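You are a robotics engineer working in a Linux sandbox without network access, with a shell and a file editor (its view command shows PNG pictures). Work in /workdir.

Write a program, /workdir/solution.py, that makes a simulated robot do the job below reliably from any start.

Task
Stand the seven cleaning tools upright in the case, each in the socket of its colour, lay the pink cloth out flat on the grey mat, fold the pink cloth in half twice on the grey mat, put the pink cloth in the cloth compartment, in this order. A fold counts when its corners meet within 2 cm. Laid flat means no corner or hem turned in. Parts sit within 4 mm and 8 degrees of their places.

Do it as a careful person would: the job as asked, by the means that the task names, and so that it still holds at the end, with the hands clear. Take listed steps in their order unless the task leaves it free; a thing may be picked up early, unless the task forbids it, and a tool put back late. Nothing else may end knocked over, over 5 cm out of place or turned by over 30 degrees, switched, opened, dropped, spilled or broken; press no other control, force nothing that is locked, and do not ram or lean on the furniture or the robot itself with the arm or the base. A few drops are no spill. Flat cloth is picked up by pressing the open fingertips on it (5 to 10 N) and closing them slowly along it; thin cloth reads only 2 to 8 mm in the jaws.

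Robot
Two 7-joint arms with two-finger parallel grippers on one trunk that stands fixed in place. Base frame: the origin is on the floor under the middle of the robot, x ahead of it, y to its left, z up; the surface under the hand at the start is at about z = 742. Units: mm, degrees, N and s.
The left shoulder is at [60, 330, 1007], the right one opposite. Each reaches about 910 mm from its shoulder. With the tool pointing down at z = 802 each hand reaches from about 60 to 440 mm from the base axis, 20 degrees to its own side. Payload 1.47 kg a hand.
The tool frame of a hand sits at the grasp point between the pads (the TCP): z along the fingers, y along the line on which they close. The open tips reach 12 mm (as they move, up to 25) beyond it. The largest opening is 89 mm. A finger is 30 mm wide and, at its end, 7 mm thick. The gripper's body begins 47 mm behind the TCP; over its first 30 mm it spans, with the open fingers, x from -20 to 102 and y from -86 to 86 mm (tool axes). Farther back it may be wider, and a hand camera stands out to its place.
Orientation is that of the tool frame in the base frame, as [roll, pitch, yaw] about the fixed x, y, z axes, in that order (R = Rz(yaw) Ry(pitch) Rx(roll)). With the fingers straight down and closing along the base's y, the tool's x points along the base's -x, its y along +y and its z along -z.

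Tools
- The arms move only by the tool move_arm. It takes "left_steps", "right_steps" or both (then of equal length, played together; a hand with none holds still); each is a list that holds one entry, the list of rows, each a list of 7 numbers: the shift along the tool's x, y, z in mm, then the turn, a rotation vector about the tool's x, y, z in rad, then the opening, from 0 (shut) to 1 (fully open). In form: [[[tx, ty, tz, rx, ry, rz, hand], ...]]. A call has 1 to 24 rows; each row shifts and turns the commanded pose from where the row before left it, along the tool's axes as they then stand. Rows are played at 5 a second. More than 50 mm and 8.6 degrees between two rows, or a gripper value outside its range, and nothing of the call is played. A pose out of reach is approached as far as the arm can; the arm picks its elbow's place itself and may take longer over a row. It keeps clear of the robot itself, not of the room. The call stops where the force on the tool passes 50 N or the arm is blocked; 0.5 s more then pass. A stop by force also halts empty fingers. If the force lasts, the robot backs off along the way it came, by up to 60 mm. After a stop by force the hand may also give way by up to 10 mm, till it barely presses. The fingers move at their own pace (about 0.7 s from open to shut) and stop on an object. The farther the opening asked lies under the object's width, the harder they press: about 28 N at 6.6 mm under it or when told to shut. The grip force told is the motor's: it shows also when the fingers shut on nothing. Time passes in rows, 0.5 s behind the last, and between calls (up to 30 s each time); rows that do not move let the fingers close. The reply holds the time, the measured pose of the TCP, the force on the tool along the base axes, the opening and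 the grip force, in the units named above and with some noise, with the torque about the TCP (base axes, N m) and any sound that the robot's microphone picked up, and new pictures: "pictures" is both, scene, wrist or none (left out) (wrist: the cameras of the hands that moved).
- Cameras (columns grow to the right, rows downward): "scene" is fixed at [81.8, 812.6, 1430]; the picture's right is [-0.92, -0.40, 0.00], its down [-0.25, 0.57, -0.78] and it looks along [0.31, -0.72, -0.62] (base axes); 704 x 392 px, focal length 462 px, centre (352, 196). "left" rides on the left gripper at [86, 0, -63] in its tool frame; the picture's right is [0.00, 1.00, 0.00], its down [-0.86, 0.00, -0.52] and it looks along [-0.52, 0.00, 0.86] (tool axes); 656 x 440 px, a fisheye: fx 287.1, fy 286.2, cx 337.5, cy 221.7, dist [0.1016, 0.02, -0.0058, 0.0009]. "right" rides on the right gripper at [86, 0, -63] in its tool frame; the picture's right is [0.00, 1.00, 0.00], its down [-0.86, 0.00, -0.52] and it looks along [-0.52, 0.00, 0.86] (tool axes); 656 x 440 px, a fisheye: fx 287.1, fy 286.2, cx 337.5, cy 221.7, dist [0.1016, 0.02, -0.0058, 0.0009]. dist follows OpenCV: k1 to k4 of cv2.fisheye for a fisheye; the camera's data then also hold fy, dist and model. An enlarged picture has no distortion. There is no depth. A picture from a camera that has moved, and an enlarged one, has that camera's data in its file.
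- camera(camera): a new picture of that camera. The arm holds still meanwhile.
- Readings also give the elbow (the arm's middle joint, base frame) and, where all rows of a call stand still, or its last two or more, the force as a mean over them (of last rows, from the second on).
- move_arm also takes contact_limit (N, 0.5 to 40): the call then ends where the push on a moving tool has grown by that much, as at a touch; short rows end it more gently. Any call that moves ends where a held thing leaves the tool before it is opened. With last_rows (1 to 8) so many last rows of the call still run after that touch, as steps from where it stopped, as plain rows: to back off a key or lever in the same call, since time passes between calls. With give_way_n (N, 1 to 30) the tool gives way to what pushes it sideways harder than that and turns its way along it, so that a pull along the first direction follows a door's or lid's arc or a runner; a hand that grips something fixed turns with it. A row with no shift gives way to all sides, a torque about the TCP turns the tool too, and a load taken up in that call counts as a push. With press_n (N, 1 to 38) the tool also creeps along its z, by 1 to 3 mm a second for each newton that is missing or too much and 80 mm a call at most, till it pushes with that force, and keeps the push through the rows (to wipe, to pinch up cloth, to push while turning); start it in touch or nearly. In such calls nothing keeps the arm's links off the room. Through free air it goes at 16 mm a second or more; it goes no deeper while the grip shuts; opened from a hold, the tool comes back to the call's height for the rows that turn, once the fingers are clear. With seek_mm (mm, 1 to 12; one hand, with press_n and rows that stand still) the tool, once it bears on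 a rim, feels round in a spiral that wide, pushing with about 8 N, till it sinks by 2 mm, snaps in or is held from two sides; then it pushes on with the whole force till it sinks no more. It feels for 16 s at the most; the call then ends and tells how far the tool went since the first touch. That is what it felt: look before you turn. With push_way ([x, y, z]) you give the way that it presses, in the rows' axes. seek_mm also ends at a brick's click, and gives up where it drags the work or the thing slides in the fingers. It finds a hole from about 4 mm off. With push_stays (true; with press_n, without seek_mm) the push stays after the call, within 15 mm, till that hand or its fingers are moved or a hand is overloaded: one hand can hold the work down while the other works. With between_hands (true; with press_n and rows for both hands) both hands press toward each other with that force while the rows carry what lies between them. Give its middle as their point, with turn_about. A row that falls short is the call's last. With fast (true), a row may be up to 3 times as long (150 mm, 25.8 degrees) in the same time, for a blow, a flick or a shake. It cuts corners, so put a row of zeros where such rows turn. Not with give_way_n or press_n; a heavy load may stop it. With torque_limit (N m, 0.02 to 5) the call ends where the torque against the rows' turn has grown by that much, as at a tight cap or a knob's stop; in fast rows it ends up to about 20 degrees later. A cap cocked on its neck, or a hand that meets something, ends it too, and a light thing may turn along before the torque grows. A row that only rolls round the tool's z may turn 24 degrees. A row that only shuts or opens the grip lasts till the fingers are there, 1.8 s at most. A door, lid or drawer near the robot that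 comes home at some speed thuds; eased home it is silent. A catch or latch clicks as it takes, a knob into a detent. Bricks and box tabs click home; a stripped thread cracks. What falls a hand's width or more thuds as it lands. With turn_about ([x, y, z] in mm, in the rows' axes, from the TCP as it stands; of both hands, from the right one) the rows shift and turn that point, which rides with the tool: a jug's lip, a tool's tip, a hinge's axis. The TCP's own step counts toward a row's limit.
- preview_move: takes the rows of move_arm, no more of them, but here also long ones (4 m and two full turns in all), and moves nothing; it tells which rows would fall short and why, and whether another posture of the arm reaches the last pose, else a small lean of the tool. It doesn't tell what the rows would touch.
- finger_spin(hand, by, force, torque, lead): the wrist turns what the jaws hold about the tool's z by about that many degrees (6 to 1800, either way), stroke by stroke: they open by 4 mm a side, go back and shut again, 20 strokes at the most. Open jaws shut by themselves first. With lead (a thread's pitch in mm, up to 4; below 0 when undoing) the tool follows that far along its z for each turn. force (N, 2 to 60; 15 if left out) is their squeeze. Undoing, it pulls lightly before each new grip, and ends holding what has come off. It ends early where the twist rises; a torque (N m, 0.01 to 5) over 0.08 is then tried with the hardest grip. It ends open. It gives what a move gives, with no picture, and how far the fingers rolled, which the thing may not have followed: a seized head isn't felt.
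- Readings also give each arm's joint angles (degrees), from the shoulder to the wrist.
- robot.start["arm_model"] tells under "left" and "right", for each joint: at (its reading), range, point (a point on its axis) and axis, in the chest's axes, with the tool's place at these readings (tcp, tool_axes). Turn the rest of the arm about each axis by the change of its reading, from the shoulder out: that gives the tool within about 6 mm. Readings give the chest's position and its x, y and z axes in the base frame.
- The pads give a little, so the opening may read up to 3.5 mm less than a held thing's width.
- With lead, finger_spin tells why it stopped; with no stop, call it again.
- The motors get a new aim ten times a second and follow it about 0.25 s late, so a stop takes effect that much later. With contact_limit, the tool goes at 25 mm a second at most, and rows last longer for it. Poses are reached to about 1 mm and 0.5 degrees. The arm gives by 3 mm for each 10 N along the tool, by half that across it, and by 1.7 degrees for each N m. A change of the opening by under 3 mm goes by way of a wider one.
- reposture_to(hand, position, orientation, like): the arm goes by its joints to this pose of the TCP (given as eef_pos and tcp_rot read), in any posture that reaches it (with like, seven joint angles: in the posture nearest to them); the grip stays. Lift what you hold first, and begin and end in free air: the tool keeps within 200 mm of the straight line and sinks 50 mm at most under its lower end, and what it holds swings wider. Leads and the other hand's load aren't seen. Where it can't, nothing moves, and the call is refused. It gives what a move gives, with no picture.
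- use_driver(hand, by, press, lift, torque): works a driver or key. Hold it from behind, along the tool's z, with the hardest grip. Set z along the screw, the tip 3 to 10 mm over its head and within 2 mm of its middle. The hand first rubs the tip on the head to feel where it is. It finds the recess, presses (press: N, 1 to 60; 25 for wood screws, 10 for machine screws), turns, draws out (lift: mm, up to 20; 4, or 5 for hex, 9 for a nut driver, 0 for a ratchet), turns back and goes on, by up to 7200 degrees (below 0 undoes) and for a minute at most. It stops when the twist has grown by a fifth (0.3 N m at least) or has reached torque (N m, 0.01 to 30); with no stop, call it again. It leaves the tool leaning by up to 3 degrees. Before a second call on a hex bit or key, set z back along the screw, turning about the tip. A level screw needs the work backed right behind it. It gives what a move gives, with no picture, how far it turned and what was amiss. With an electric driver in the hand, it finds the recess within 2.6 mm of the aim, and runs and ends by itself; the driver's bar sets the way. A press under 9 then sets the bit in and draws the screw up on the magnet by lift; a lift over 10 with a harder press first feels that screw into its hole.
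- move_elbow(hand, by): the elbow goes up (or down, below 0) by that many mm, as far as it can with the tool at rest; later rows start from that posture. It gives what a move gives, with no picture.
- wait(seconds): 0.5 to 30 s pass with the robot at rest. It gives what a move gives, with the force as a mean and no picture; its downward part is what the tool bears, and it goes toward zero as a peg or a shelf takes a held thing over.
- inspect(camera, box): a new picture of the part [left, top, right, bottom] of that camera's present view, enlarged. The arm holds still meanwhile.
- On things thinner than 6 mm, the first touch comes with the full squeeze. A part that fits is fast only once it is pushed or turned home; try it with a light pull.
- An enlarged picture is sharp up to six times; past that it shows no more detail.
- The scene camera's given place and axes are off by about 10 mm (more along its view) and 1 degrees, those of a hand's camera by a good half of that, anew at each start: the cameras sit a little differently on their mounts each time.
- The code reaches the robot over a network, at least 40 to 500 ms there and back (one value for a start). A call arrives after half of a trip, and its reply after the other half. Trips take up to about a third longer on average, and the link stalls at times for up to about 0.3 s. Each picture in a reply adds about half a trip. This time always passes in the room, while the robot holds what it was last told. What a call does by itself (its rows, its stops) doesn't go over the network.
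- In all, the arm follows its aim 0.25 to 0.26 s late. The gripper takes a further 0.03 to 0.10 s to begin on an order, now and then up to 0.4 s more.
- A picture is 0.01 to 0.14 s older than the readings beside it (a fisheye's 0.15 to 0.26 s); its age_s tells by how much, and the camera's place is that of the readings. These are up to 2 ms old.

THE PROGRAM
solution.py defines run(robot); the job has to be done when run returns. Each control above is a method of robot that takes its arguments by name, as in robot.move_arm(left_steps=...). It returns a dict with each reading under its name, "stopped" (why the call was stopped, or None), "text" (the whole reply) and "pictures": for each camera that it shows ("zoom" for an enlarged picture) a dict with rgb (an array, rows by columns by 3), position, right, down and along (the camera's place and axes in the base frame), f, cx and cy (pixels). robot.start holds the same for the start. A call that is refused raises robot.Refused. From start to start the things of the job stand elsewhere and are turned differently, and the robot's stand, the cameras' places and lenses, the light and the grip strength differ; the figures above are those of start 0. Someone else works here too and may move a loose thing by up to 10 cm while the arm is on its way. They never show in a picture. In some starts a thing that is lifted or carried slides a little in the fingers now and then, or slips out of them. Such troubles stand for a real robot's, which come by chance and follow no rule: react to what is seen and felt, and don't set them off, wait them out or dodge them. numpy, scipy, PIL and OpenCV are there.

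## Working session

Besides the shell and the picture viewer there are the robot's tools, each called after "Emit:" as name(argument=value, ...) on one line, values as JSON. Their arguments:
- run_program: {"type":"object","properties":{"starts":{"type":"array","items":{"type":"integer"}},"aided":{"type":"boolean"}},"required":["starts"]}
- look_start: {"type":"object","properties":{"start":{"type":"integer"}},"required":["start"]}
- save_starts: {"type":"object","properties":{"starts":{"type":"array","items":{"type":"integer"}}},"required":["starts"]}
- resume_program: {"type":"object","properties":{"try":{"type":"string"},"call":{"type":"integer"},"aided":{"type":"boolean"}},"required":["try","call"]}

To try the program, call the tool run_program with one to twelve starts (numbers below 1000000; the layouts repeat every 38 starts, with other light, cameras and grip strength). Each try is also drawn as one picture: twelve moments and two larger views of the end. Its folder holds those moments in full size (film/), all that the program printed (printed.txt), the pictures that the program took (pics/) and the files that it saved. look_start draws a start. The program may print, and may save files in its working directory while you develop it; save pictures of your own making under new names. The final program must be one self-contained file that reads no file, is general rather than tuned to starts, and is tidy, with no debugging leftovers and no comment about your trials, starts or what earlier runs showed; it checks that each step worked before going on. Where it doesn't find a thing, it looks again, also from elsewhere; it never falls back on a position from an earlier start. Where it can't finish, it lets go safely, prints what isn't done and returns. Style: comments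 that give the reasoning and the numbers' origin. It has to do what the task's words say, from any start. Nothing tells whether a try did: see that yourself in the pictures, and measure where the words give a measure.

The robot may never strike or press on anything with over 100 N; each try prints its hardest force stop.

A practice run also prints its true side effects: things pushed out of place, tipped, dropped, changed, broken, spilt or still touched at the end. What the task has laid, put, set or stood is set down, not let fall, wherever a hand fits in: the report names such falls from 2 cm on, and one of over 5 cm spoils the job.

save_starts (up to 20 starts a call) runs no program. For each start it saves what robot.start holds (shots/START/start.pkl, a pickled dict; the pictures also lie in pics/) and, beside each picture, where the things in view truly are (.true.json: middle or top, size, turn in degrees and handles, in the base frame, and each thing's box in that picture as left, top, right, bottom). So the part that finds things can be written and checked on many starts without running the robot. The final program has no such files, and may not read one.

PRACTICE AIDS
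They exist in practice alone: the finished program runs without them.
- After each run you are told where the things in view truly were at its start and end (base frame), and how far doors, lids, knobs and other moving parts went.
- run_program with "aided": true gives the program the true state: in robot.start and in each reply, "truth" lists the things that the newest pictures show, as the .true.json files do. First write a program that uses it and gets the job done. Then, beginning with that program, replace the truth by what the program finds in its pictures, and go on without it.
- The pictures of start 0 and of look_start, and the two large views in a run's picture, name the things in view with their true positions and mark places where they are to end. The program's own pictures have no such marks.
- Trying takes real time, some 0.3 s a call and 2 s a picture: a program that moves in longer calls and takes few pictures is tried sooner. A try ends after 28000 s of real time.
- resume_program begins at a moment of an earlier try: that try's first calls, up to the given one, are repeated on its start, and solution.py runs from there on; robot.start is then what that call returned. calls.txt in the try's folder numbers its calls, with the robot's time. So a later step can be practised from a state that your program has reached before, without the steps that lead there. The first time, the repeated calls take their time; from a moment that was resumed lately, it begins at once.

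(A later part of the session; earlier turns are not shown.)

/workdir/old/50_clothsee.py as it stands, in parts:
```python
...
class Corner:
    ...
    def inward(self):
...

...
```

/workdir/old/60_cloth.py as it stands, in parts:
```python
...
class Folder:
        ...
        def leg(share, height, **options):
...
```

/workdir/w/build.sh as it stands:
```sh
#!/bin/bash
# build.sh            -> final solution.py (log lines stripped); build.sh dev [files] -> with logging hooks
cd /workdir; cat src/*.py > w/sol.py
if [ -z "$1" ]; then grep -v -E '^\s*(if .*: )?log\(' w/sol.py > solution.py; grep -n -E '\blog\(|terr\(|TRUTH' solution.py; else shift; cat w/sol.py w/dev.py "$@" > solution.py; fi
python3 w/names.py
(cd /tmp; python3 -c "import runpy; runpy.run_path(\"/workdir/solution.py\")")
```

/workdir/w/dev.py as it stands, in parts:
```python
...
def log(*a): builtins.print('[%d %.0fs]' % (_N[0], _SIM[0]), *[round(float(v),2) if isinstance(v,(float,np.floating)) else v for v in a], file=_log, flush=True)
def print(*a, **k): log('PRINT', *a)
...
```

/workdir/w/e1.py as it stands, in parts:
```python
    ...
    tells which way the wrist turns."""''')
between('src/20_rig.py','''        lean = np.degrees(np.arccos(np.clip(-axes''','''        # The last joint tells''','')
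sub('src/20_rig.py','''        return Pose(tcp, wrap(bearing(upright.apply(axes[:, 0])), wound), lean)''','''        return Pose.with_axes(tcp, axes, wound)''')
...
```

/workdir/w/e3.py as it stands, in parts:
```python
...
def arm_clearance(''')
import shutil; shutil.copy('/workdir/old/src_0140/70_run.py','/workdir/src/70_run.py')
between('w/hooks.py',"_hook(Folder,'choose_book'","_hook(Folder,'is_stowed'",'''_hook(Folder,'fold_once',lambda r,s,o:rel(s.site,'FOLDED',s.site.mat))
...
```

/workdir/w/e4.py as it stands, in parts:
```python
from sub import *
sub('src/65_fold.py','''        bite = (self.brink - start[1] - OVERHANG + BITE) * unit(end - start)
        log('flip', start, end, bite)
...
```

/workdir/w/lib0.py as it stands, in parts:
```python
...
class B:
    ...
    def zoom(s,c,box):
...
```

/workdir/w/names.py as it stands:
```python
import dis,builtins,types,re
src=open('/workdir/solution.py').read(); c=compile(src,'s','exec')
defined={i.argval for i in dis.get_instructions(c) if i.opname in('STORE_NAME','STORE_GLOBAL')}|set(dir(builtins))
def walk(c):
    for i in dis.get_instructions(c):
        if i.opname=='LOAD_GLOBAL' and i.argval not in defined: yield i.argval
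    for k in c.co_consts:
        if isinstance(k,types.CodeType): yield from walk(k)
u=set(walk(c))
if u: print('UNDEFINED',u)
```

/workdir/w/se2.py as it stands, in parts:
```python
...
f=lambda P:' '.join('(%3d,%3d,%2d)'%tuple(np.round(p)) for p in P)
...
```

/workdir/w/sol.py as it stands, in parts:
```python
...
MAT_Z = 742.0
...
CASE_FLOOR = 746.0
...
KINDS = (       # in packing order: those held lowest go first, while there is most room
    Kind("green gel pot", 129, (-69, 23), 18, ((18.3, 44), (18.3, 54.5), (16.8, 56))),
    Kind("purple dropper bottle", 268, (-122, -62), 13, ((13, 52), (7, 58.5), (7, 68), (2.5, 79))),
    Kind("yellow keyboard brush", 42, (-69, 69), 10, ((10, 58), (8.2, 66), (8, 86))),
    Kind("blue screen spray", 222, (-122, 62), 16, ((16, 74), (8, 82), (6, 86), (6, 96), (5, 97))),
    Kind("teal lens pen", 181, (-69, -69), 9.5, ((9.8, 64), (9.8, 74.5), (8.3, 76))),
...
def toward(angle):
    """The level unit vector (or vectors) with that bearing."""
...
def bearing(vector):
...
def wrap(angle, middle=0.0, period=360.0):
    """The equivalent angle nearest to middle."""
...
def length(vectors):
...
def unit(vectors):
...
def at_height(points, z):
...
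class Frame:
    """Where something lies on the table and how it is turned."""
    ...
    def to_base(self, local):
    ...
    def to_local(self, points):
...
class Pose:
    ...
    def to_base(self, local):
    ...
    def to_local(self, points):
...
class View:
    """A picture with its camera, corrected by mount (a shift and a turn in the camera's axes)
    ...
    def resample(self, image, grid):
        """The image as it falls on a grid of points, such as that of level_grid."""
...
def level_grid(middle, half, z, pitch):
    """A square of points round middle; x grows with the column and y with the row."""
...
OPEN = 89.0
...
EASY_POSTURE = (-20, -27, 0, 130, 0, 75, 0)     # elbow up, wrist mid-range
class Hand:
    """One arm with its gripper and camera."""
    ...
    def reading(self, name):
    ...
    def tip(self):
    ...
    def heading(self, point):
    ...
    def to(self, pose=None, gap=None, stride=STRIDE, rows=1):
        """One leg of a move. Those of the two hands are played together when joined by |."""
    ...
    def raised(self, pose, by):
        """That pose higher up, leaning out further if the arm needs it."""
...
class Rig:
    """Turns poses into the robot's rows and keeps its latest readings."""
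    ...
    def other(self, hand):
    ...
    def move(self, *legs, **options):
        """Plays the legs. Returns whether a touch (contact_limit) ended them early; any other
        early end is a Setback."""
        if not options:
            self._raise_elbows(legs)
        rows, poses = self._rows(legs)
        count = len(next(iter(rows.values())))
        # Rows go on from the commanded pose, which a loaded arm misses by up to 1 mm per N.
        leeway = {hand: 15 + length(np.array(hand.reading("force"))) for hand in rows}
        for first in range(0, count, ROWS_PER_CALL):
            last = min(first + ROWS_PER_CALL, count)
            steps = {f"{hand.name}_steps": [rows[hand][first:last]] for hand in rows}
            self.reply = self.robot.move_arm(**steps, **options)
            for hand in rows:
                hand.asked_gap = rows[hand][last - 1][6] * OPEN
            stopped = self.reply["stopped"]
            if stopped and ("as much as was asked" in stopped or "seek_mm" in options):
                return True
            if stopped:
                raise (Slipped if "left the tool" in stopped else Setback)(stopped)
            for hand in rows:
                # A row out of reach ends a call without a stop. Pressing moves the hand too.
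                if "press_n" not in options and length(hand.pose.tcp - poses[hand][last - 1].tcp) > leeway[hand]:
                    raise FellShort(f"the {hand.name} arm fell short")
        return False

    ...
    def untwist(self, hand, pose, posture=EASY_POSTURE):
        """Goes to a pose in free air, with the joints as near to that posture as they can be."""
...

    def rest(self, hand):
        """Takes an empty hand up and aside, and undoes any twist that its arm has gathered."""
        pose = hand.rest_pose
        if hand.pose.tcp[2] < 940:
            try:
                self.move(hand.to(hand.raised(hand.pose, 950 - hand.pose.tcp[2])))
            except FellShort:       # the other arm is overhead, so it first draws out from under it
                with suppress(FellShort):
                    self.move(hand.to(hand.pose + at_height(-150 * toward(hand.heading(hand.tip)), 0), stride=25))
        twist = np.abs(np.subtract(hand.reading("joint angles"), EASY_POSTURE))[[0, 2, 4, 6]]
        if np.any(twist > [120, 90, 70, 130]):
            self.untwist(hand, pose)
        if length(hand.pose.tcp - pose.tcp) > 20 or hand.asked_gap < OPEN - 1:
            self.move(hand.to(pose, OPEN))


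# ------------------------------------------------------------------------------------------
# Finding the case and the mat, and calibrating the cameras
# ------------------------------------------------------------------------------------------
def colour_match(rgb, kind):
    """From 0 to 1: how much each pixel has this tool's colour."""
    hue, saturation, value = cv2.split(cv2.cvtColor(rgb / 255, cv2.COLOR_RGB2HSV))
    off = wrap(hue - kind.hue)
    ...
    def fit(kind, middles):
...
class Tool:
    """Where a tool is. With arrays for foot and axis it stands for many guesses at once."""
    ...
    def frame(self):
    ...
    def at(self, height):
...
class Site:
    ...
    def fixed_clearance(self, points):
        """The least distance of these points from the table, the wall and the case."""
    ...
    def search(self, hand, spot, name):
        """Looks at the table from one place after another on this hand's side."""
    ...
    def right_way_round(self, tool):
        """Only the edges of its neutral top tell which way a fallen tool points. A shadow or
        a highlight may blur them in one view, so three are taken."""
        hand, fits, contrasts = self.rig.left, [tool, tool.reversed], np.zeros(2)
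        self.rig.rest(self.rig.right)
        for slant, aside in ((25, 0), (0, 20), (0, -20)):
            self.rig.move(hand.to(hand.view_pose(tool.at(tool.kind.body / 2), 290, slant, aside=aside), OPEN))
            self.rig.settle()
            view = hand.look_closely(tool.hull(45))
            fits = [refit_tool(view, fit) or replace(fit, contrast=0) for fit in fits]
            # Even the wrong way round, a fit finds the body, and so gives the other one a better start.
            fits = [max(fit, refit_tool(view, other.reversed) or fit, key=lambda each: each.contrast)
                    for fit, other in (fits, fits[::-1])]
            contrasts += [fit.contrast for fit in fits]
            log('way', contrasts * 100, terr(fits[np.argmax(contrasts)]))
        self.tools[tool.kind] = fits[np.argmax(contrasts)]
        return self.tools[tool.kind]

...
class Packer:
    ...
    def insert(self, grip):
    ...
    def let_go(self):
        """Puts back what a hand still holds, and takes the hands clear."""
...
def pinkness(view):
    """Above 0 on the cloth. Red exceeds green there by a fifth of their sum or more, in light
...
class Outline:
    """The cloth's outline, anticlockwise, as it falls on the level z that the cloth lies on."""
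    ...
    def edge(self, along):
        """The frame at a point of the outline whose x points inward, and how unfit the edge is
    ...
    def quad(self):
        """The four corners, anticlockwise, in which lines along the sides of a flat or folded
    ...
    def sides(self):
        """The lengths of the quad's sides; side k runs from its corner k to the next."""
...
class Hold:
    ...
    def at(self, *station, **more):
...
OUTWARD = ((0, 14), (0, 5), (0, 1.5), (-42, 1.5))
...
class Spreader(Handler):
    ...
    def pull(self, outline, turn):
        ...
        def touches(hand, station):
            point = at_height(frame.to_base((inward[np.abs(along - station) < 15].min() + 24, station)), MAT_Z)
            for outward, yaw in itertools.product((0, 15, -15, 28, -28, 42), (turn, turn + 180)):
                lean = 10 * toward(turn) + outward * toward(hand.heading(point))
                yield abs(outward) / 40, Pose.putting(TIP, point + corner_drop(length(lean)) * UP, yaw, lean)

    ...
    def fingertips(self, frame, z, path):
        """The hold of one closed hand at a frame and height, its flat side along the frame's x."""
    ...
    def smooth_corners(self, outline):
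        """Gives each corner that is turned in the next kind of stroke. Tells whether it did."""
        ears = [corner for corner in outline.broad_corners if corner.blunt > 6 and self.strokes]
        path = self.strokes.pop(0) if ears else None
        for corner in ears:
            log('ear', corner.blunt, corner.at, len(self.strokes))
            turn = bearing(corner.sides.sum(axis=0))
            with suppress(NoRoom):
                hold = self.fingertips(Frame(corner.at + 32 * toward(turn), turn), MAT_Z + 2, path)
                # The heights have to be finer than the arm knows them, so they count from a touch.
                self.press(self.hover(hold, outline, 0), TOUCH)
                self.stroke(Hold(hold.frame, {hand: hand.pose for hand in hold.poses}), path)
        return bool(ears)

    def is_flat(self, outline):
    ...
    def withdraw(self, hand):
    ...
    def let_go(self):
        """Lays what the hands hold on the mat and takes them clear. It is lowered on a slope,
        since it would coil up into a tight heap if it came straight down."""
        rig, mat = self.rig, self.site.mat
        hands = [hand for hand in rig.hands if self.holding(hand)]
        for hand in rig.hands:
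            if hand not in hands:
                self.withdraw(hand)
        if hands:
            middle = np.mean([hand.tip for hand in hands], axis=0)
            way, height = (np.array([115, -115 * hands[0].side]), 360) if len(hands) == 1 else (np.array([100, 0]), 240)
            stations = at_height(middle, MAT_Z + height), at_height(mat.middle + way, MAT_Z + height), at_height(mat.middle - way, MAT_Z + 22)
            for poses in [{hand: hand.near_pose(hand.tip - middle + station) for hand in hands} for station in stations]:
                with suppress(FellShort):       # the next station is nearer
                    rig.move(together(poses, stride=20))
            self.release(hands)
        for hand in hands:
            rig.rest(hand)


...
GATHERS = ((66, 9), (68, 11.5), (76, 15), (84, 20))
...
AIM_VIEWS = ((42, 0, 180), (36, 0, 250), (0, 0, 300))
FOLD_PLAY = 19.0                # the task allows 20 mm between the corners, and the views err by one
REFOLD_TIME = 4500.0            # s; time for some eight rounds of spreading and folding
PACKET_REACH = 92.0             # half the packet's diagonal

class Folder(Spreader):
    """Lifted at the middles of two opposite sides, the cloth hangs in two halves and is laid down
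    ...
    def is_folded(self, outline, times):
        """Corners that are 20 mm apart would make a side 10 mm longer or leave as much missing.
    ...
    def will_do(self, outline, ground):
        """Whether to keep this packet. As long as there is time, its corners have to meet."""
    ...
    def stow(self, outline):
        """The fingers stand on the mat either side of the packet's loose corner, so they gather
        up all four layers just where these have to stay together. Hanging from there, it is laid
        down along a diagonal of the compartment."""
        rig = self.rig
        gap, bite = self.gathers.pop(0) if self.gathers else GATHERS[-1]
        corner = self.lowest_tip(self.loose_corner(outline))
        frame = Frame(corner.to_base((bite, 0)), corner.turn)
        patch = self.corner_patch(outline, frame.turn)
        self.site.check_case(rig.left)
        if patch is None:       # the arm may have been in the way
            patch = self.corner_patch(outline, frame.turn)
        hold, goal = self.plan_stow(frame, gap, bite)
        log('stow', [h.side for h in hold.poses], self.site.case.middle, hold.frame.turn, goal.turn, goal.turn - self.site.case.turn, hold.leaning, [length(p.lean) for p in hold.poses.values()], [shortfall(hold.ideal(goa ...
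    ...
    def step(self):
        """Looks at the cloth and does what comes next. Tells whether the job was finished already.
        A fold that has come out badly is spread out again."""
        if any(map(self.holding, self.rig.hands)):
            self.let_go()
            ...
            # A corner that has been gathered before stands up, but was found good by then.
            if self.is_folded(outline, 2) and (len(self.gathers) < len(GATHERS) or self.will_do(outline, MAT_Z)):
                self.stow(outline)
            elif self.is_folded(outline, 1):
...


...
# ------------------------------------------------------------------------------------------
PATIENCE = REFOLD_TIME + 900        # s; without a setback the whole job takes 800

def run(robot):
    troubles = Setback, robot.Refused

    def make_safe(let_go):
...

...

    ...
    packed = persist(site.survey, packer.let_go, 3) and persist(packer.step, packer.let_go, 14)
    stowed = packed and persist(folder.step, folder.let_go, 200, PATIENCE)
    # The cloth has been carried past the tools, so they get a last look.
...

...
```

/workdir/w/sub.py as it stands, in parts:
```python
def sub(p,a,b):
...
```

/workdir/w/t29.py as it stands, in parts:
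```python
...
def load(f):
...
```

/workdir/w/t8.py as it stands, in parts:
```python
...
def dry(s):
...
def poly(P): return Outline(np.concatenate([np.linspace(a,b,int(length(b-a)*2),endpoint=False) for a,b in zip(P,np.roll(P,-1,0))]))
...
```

View /workdir/w/a.png

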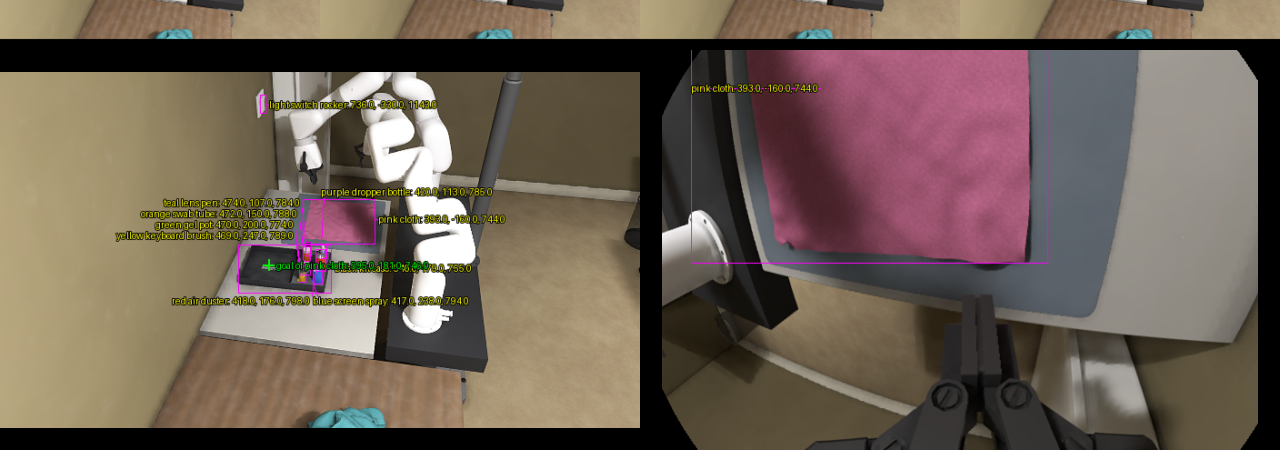

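```bash
cd /workdir && cp -r src old/src_1315 && cat > w/ed.py <<'EOF'
import sys; sys.path.insert(0,'w')
from sub import sub
def cut(path,a,b,new):
    s=open(path).read(); i=s.index(a); j=s.index(b,i) if b else len(s); open(path,'w').write(s[:i]+new+s[j:])
cut('src/20_rig.py','    def rest(self, hand):',None,'''    def rest(self, hand):
        """Takes an empty hand up and aside, and undoes any twist that its arm has gathered."""
        def rise(leg):
            try:
                self.move(leg())
            except FellShort:       # the other arm is overhead, so it first draws out from under it
                with suppress(FellShort):
                    self.move(hand.to(hand.pose + at_height(-150 * toward(hand.heading(hand.tip)), 0), stride=25))
                self.move(leg())

        pose = hand.rest_pose
        if hand.pose.tcp[2] < 940:
            with suppress(FellShort):
                rise(lambda: hand.to(hand.raised(hand.pose, 950 - hand.pose.tcp[2])))
        twist = np.abs(np.subtract(hand.reading("joint angles"), EASY_POSTURE))[[0, 2, 4, 6]]
        if np.any(twist > [120, 90, 70, 130]):
            self.untwist(hand, pose)
        if length(hand.pose.tcp - pose.tcp) > 20 or hand.asked_gap < OPEN - 1:
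            rise(lambda: hand.to(pose, OPEN))


''')
C='src/60_cloth.py'
sub(C,'''            point = at_height(frame.to_base((inward[np.abs(along - station) < 15].min() + 24, station)), MAT_Z)
''','''            edge = inward[np.abs(along - station) < 15]
            if not len(edge):
                return
            point = at_height(frame.to_base((edge.min() + 24, station)), MAT_Z)
''')
cut(C,'        ears = [corner for corner','                # The heights have to be finer','''        ears = [Frame(corner.at, bearing(corner.sides.sum(axis=0))) for corner in outline.broad_corners if corner.blunt > 6]
        # Where much is turned in, what is left no longer looks like a corner.
        for point, missing in zip(outline.quad, outline.missing):
            turn = bearing(outline.quad.mean(axis=0) - point)
            if 12.5 < missing < 25 and all(length(ear.middle - point) > 60 for ear in ears):
                ears.append(Frame(point + missing * toward(turn), turn))
        if not (ears and self.strokes):
            return False
        path = self.strokes.pop(0)
        for ear in ears:
            log('ear', 0, ear.middle, len(self.strokes))
            with suppress(NoRoom):
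                hold = self.fingertips(Frame(ear.to_base((32, 0)), ear.turn), MAT_Z + 2, path)
''')
sub(C,'        return bool(ears)\n','        return True\n')
sub(C,'''        for hand in rig.hands:
            if hand not in hands:
                self.withdraw(hand)
''','''        # One arm may be in the other's way, so the first gets another turn.
        for hand in (*rig.hands, rig.left):
            if hand not in hands:
                with suppress(FellShort):
                    self.withdraw(hand)
''')
sub('src/35_site.py','''            contrasts += [fit.contrast for fit in fits]
''','''            # The case's edges may pass for a top, but a top can't reach through its wall.
            heights = np.arange(tool.kind.body, tool.kind.height - 3)[:, None]
            contrasts += [fit.contrast - (self.fixed_clearance(fit.at(heights)) < -1) for fit in fits]
''')
F='src/65_fold.py'
cut(F,'FOLD_PLAY =','PACKET_REACH =','''FOLD_PLAY = 20.0                # as the task allows; the views rather read a millimetre too much
REFOLD_TIME = 9500.0            # s; time for some fifteen rounds of spreading and folding
''')
sub(F,'self.gathers.pop(0) if self.gathers else GATHERS[-1]','self.gathers.pop(0)')
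sub(F,'''            if self.is_folded(outline, 2) and (len(self.gathers) < len(GATHERS) or self.will_do(outline, MAT_Z)):
''','''            gathered = len(self.gathers) < len(GATHERS)
            if self.gathers and self.is_folded(outline, 2) and (gathered or self.will_do(outline, MAT_Z)):
''')
R='src/70_run.py'
sub(R,'PATIENCE = REFOLD_TIME + 900        # s; without a setback the whole job takes 800','PATIENCE = REFOLD_TIME + 1500       # s; without a setback the whole job takes 800')
sub(R,'    troubles = Setback, robot.Refused\n','    # A heap of so odd a shape that no lines can be fitted to it is a setback like any other.\n    troubles = Setback, robot.Refused, ValueError, IndexError\n')
sub(R,'200, PATIENCE','600, PATIENCE')
EOF
python3 w/ed.py && w/build.sh && cp solution.py w/final.py; grep -n "def fixed_clearance" -A14 src/35_site.py; cat > w/t44.py <<'EOF'
from t8 import *
import sol
sol.log=lambda *a: None
site=dry(11); site.case=Frame(np.array([751.4,429.3]),-95.86); k=KINDS[1]; H=np.arange(k.body,k.height-3)[:,None]
for t in (Tool(k,np.array([582.7,391.2,753]),unit(np.array([1,-.22,0]))),Tool(k,np.array([638.1,379,753]),unit(np.array([-1,.22,0])))): print(site.fixed_clearance(t.at(H)))
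site=dry(1); f=Folder(site); sol.Outline.still_in=lambda *a: True; sol.Hand.look=lambda *a: None
o=poly(site.mat.to_base([(-138,-138),(138,-138),(138,110),(110,138),(-138,138)])); print(o.missing,[c.blunt for c in o.broad_corners])
f.strokes=[OUTWARD]; print(f.smooth_corners(o),[h.tip.round() for h in site.rig.hands],site.mat.middle,f.smooth_corners(o)); f.let_go(); print([h.tip.round() for h in site.rig.hands])
EOF
(cd w && python3 t44.py); cat > solution.py <<'EOF'
import time
def run(robot):
    print(time.time()); robot.wait(seconds=8); print(time.time())
EOF
```

```text
619:    red, _, blue = cv2.split(np.log(view.resample(cv2.GaussianBlur(view.rgb, (0, 0), 0.8), grid) + 10))
729:    channels = cv2.split(np.log(cv2.GaussianBlur(view.rgb, (0, 0), 1.0) + 25))
1308:    light = np.log(view.resample(view.rgb.sum(axis=2), grid) + 30)
69:    def fixed_clearance(self, points):
70-        """The least distance of these points from the table, the wall and the case."""
71-        wall = TABLE_FROM_MAT[1, 0] - self.mat.to_local(points)[:, 0].max()
72-        return min(points[:, 2].min() - TABLE_Z, wall, self.case_distance(points).min())
73-
74-    def tool_clearance(self, points, ignore=None):
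75-        return min((tool.distance(points).min() for tool in self.tools.values() if tool.kind is not ignore),
76-                   default=np.inf)
77-
78-    def clearance(self, points):
79-        return min(self.fixed_clearance(points), self.tool_clearance(points))
80-
81-    def travel(self, hand, goal, gap=None, load=()):
82-        """Up, across and down, high enough to pass everything by 15 mm, also with the points
83-        of a load. The way across curves round the shoulder, where the arm can't go."""
-1.6019096255949563
13.0
[0.00000000e+00 2.19718415e-03 1.97952165e+01 2.19718415e-03] [np.float64(0.0), np.float64(0.0), np.float64(0.0)]
True [array([691.,  26., 839.]), array([ 360., -500., 1005.])] [ 560. -105.] False
[array([ 360.,  500., 1005.]), array([ 360., -500., 1005.])]
```

Emit:
run_program(starts=[1], aided=true)

```text
start 1: the program ran to its end; ended at 9 s after 1 calls; force stops 0; side effects: none; picture: runs/104_start1/film.png
truly, at the start (base frame, mm): black kit case middle [655.0, 244.0, 755.0], turned -17.0 degrees; blue screen spray middle [418.0, 184.0, 788.0], turned -10.0 degrees; red air duster middle [422.0, 253.0, 792.0], turned 133.0 degrees; purple dropper bottle middle [390.0, 127.0, 779.0], turned -93.0 degrees; yellow keyboard brush middle [484.0, 425.0, 783.0], turned -102.0 degrees; green gel pot middle [546.0, 432.0, 768.0], turned 121.0 degrees; orange swab tube middle [404.0, 461.0, 782.0], turned -68.0 degrees; teal lens pen middle [373.0, 388.0, 778.0], turned 64.0 degrees; pink cloth middle [525.0, -115.0, 762.0], its own corners [[452.0, -50.0, 761.0], [508.0, -105.0, 743.0], [482.0, -160.0, 745.0], [592.0, -44.0, 743.0]], 28% lying open; grey mat top [560.0, -105.0, 742.0], turned -90.0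 degrees; cloth compartment top [707.0, 227.0, 746.0], turned -17.0 degrees
truly, at the end (base frame, mm): black kit case middle [655.0, 244.0, 755.0], turned -17.0 degrees; blue screen spray middle [418.0, 184.0, 788.0], turned -10.0 degrees; red air duster middle [422.0, 253.0, 792.0], turned 133.0 degrees; purple dropper bottle middle [390.0, 127.0, 779.0], turned -93.0 degrees; yellow keyboard brush middle [484.0, 425.0, 783.0], turned -102.0 degrees; green gel pot middle [546.0, 432.0, 768.0], turned 121.0 degrees; orange swab tube middle [404.0, 461.0, 782.0], turned -68.0 degrees; teal lens pen middle [373.0, 388.0, 778.0], turned 64.0 degrees; pink cloth middle [525.0, -115.0, 762.0], its own corners [[452.0, -50.0, 761.0], [508.0, -105.0, 743.0], [482.0, -160.0, 745.0], [592.0, -44.0, 743.0]], 28% lying open; grey mat top [560.0, -105.0, 742.0], turned -90.0 degrees; cloth compartment top [707.0, 227.0, 746.0], turned -17.0 degrees
1798031612.6301255
1798031615.560715
```

```bash
cd /workdir && cp w/final.py solution.py; cat runs/104*/printed.txt; nproc
```

```text
1798031612.6301255
1798031615.560715
2
```

```bash
cd /workdir && cat > w/t45.py <<'EOF'
import sys,glob,json,re
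exec(open('/workdir/w/final.py').read())
I=[]
for d in sorted(glob.glob('/workdir/runs/103*')):
    m=np.array(eval(re.search(r'mount (\[.*?\])',open(d+'/log.txt').read())[1]))
    F=sorted(glob.glob(d+'/pics/*zoom.json'),key=lambda f:int(f.split('/')[-1].split('_')[0])); J=[json.load(open(f)) for f in F]
    def view(i):
        j={k:(np.array(v) if isinstance(v,list) else v) for k,v in J[i].items()}; j['rgb']=cv2.imread(F[i][:-4]+'png')[...,::-1]; return View(j,m)
    for i,j in enumerate(J):
        p,a=np.array(j['position']),np.array(j['along']); hit=p+a*(748-p[2])/a[2]
        if i>28 and 860<p[2]<910 and hit[1]<20 and -0.9<a[2]<-0.55:
            turn=min((-45,-135),key=lambda t:abs(wrap(t-bearing(a)))); c=Frame(hit[:2]-12*toward(turn),turn)
            g=at_height(c.to_base(level_grid(np.array([20,0]),50,0,.5)[...,:2]),748)
            k=min(range(i-3,i),key=lambda k:J[k]['along'][2]+(J[k]['position'][2]>1100)); r=[]
            for v in (view(k),view(i)):
                G=at_height(g,743); pk=cv2.medianBlur(v.resample(pinkness(v),G),3)>4; r.append(c.to_local(G[pk])[:,0].min() if pk.any() else 99)
            print(d[-3:],F[i].split('/')[-1][:5],turn,'aim-top %.1f'%(r[1]-r[0]))
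EOF
timeout 50 python3 w/t45.py; sed -n 1,30p w/se2.py | cut -c1-220
```

```text
321 639_z -45 aim-top -1.0
321 1684_ -45 aim-top 4.0
321 2883_ -45 aim-top 0.0
323 686_z -45 aim-top -0.5
323 728_z -45 aim-top -9.0
323 1816_ -45 aim-top 2.0
328 532_z -45 aim-top 1.0
328 1517_ -45 aim-top 0.0
331 580_z -45 aim-top 2.0
331 837_z -45 aim-top 4.0
336 2973_ -45 aim-top 0.0
340 575_z -45 aim-top -1.0
340 786_z -45 aim-top 1.5
342 989_z -45 aim-top 0.0
345 435_z -45 aim-top -0.5
351 894_z -45 aim-top 0.0
351 1234_ -45 aim-top 6.0
351 1752_ -45 aim-top 1.0
351 2470_ -45 aim-top 7.5
import sys,re,glob,numpy as np
np.set_printoptions(precision=0,suppress=True,linewidth=200)
def rot(P,t):
    t=np.radians(t); return np.c_[P[:,0]*np.cos(t)+P[:,1]*np.sin(t),-P[:,0]*np.sin(t)+P[:,1]*np.cos(t),P[:,2]]
def mx(P): return np.linalg.norm(P[:,None]-P,axis=-1).max()
f=lambda P:' '.join('(%3d,%3d,%2d)'%tuple(np.round(p)) for p in P)
for r in sys.argv[1:]:
  for d in sorted(glob.glob(f'/workdir/runs/{r}*')):
    A=open(d+'/log.txt').read()
    for m in re.finditer(r'\] stow (?:\[-?1\] )?(?:\[[^]]*\] )?(\S+) (\S+) \S+ (\S+) \[np.float64\(([\d.]+)',A):
      try:
        L=A[m.start():]; t0,t1=float(m[1]),float(m[2])
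        P=np.array(eval(re.findall(r'truth (\[.*\]\])',A[:m.start()])[-1]),float)
        l=[x for x in L[:L.index('pinched')].split('\n') if "'press_n': 8" in x][-1]
        tcp=np.array(re.search(r'[LR] \[([^]]*)\]',l)[1].split(),float); tcp[2]=742
        H=np.array(eval(re.search(r'hang max \d+ (\[.*\]\])',L)[1]),float)
        S=np.array(eval(re.findall(r'truth (\[.*\]\])',L[:L.index('STOWED')])[-1]),float)
        g=re.search(r'pinched . (\S+)',L)[1]
        o=np.argsort(P[:,2]); P,H,S=rot(P[o]-tcp,t0),H[o],rot(S[o],t1)
        print(d.split('/')[-1].replace('_start','_').ljust(7),m[4][:3],g,'P%3d'%mx(P),f(P),'|H%3d'%mx(H),H[0,2]-H[1:,2],'|S%3d'%mx(S),f(S[1:]-S[0]))
      except Exception as e: print(d,repr(e))
```

```bash
cd /workdir && cp w/final.py solution.py && cat >> solution.py <<'EOF'


# Practice only: ends a try that is still going when the session's time is nearly up.
import time

_run, _settle, _move, _will_do = run, Rig.settle, Rig.move, Folder.will_do


def _timed(method):
    def timed(*args, **options):
        if 1798036920 < time.time() < 1798037800:
            raise TimeoutError
        return method(*args, **options)
    return timed


def _told(folder, outline, ground):
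    kept = _will_do(folder, outline, ground)
    print(f"{folder.rig.elapsed:.0f} s: packet {'in the case' if ground == CASE_FLOOR else 'on the mat'} kept: {kept}")
    return kept


Rig.settle, Rig.move, Folder.will_do = _timed(_settle), _timed(_move), _told


def run(robot):
    try:
        _run(robot)
    except TimeoutError:
        print("CUT SHORT by the practice clock")
EOF
(cd /tmp; python3 -c "import runpy; runpy.run_path('/workdir/solution.py')") && date -d @1798036920 && tail -32 solution.py | head -12
```

```text
        undone.append("bring the folded cloth's corners within 2 cm of each other")
    print("Not done: " + "; ".join(undone) if undone else "The kit is packed.")


# Practice only: ends a try that is still going when the session's time is nearly up.
import time

_run, _settle, _move, _will_do = run, Rig.settle, Rig.move, Folder.will_do


def _timed(method):
    def timed(*args, **options):
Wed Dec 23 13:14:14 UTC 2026
```

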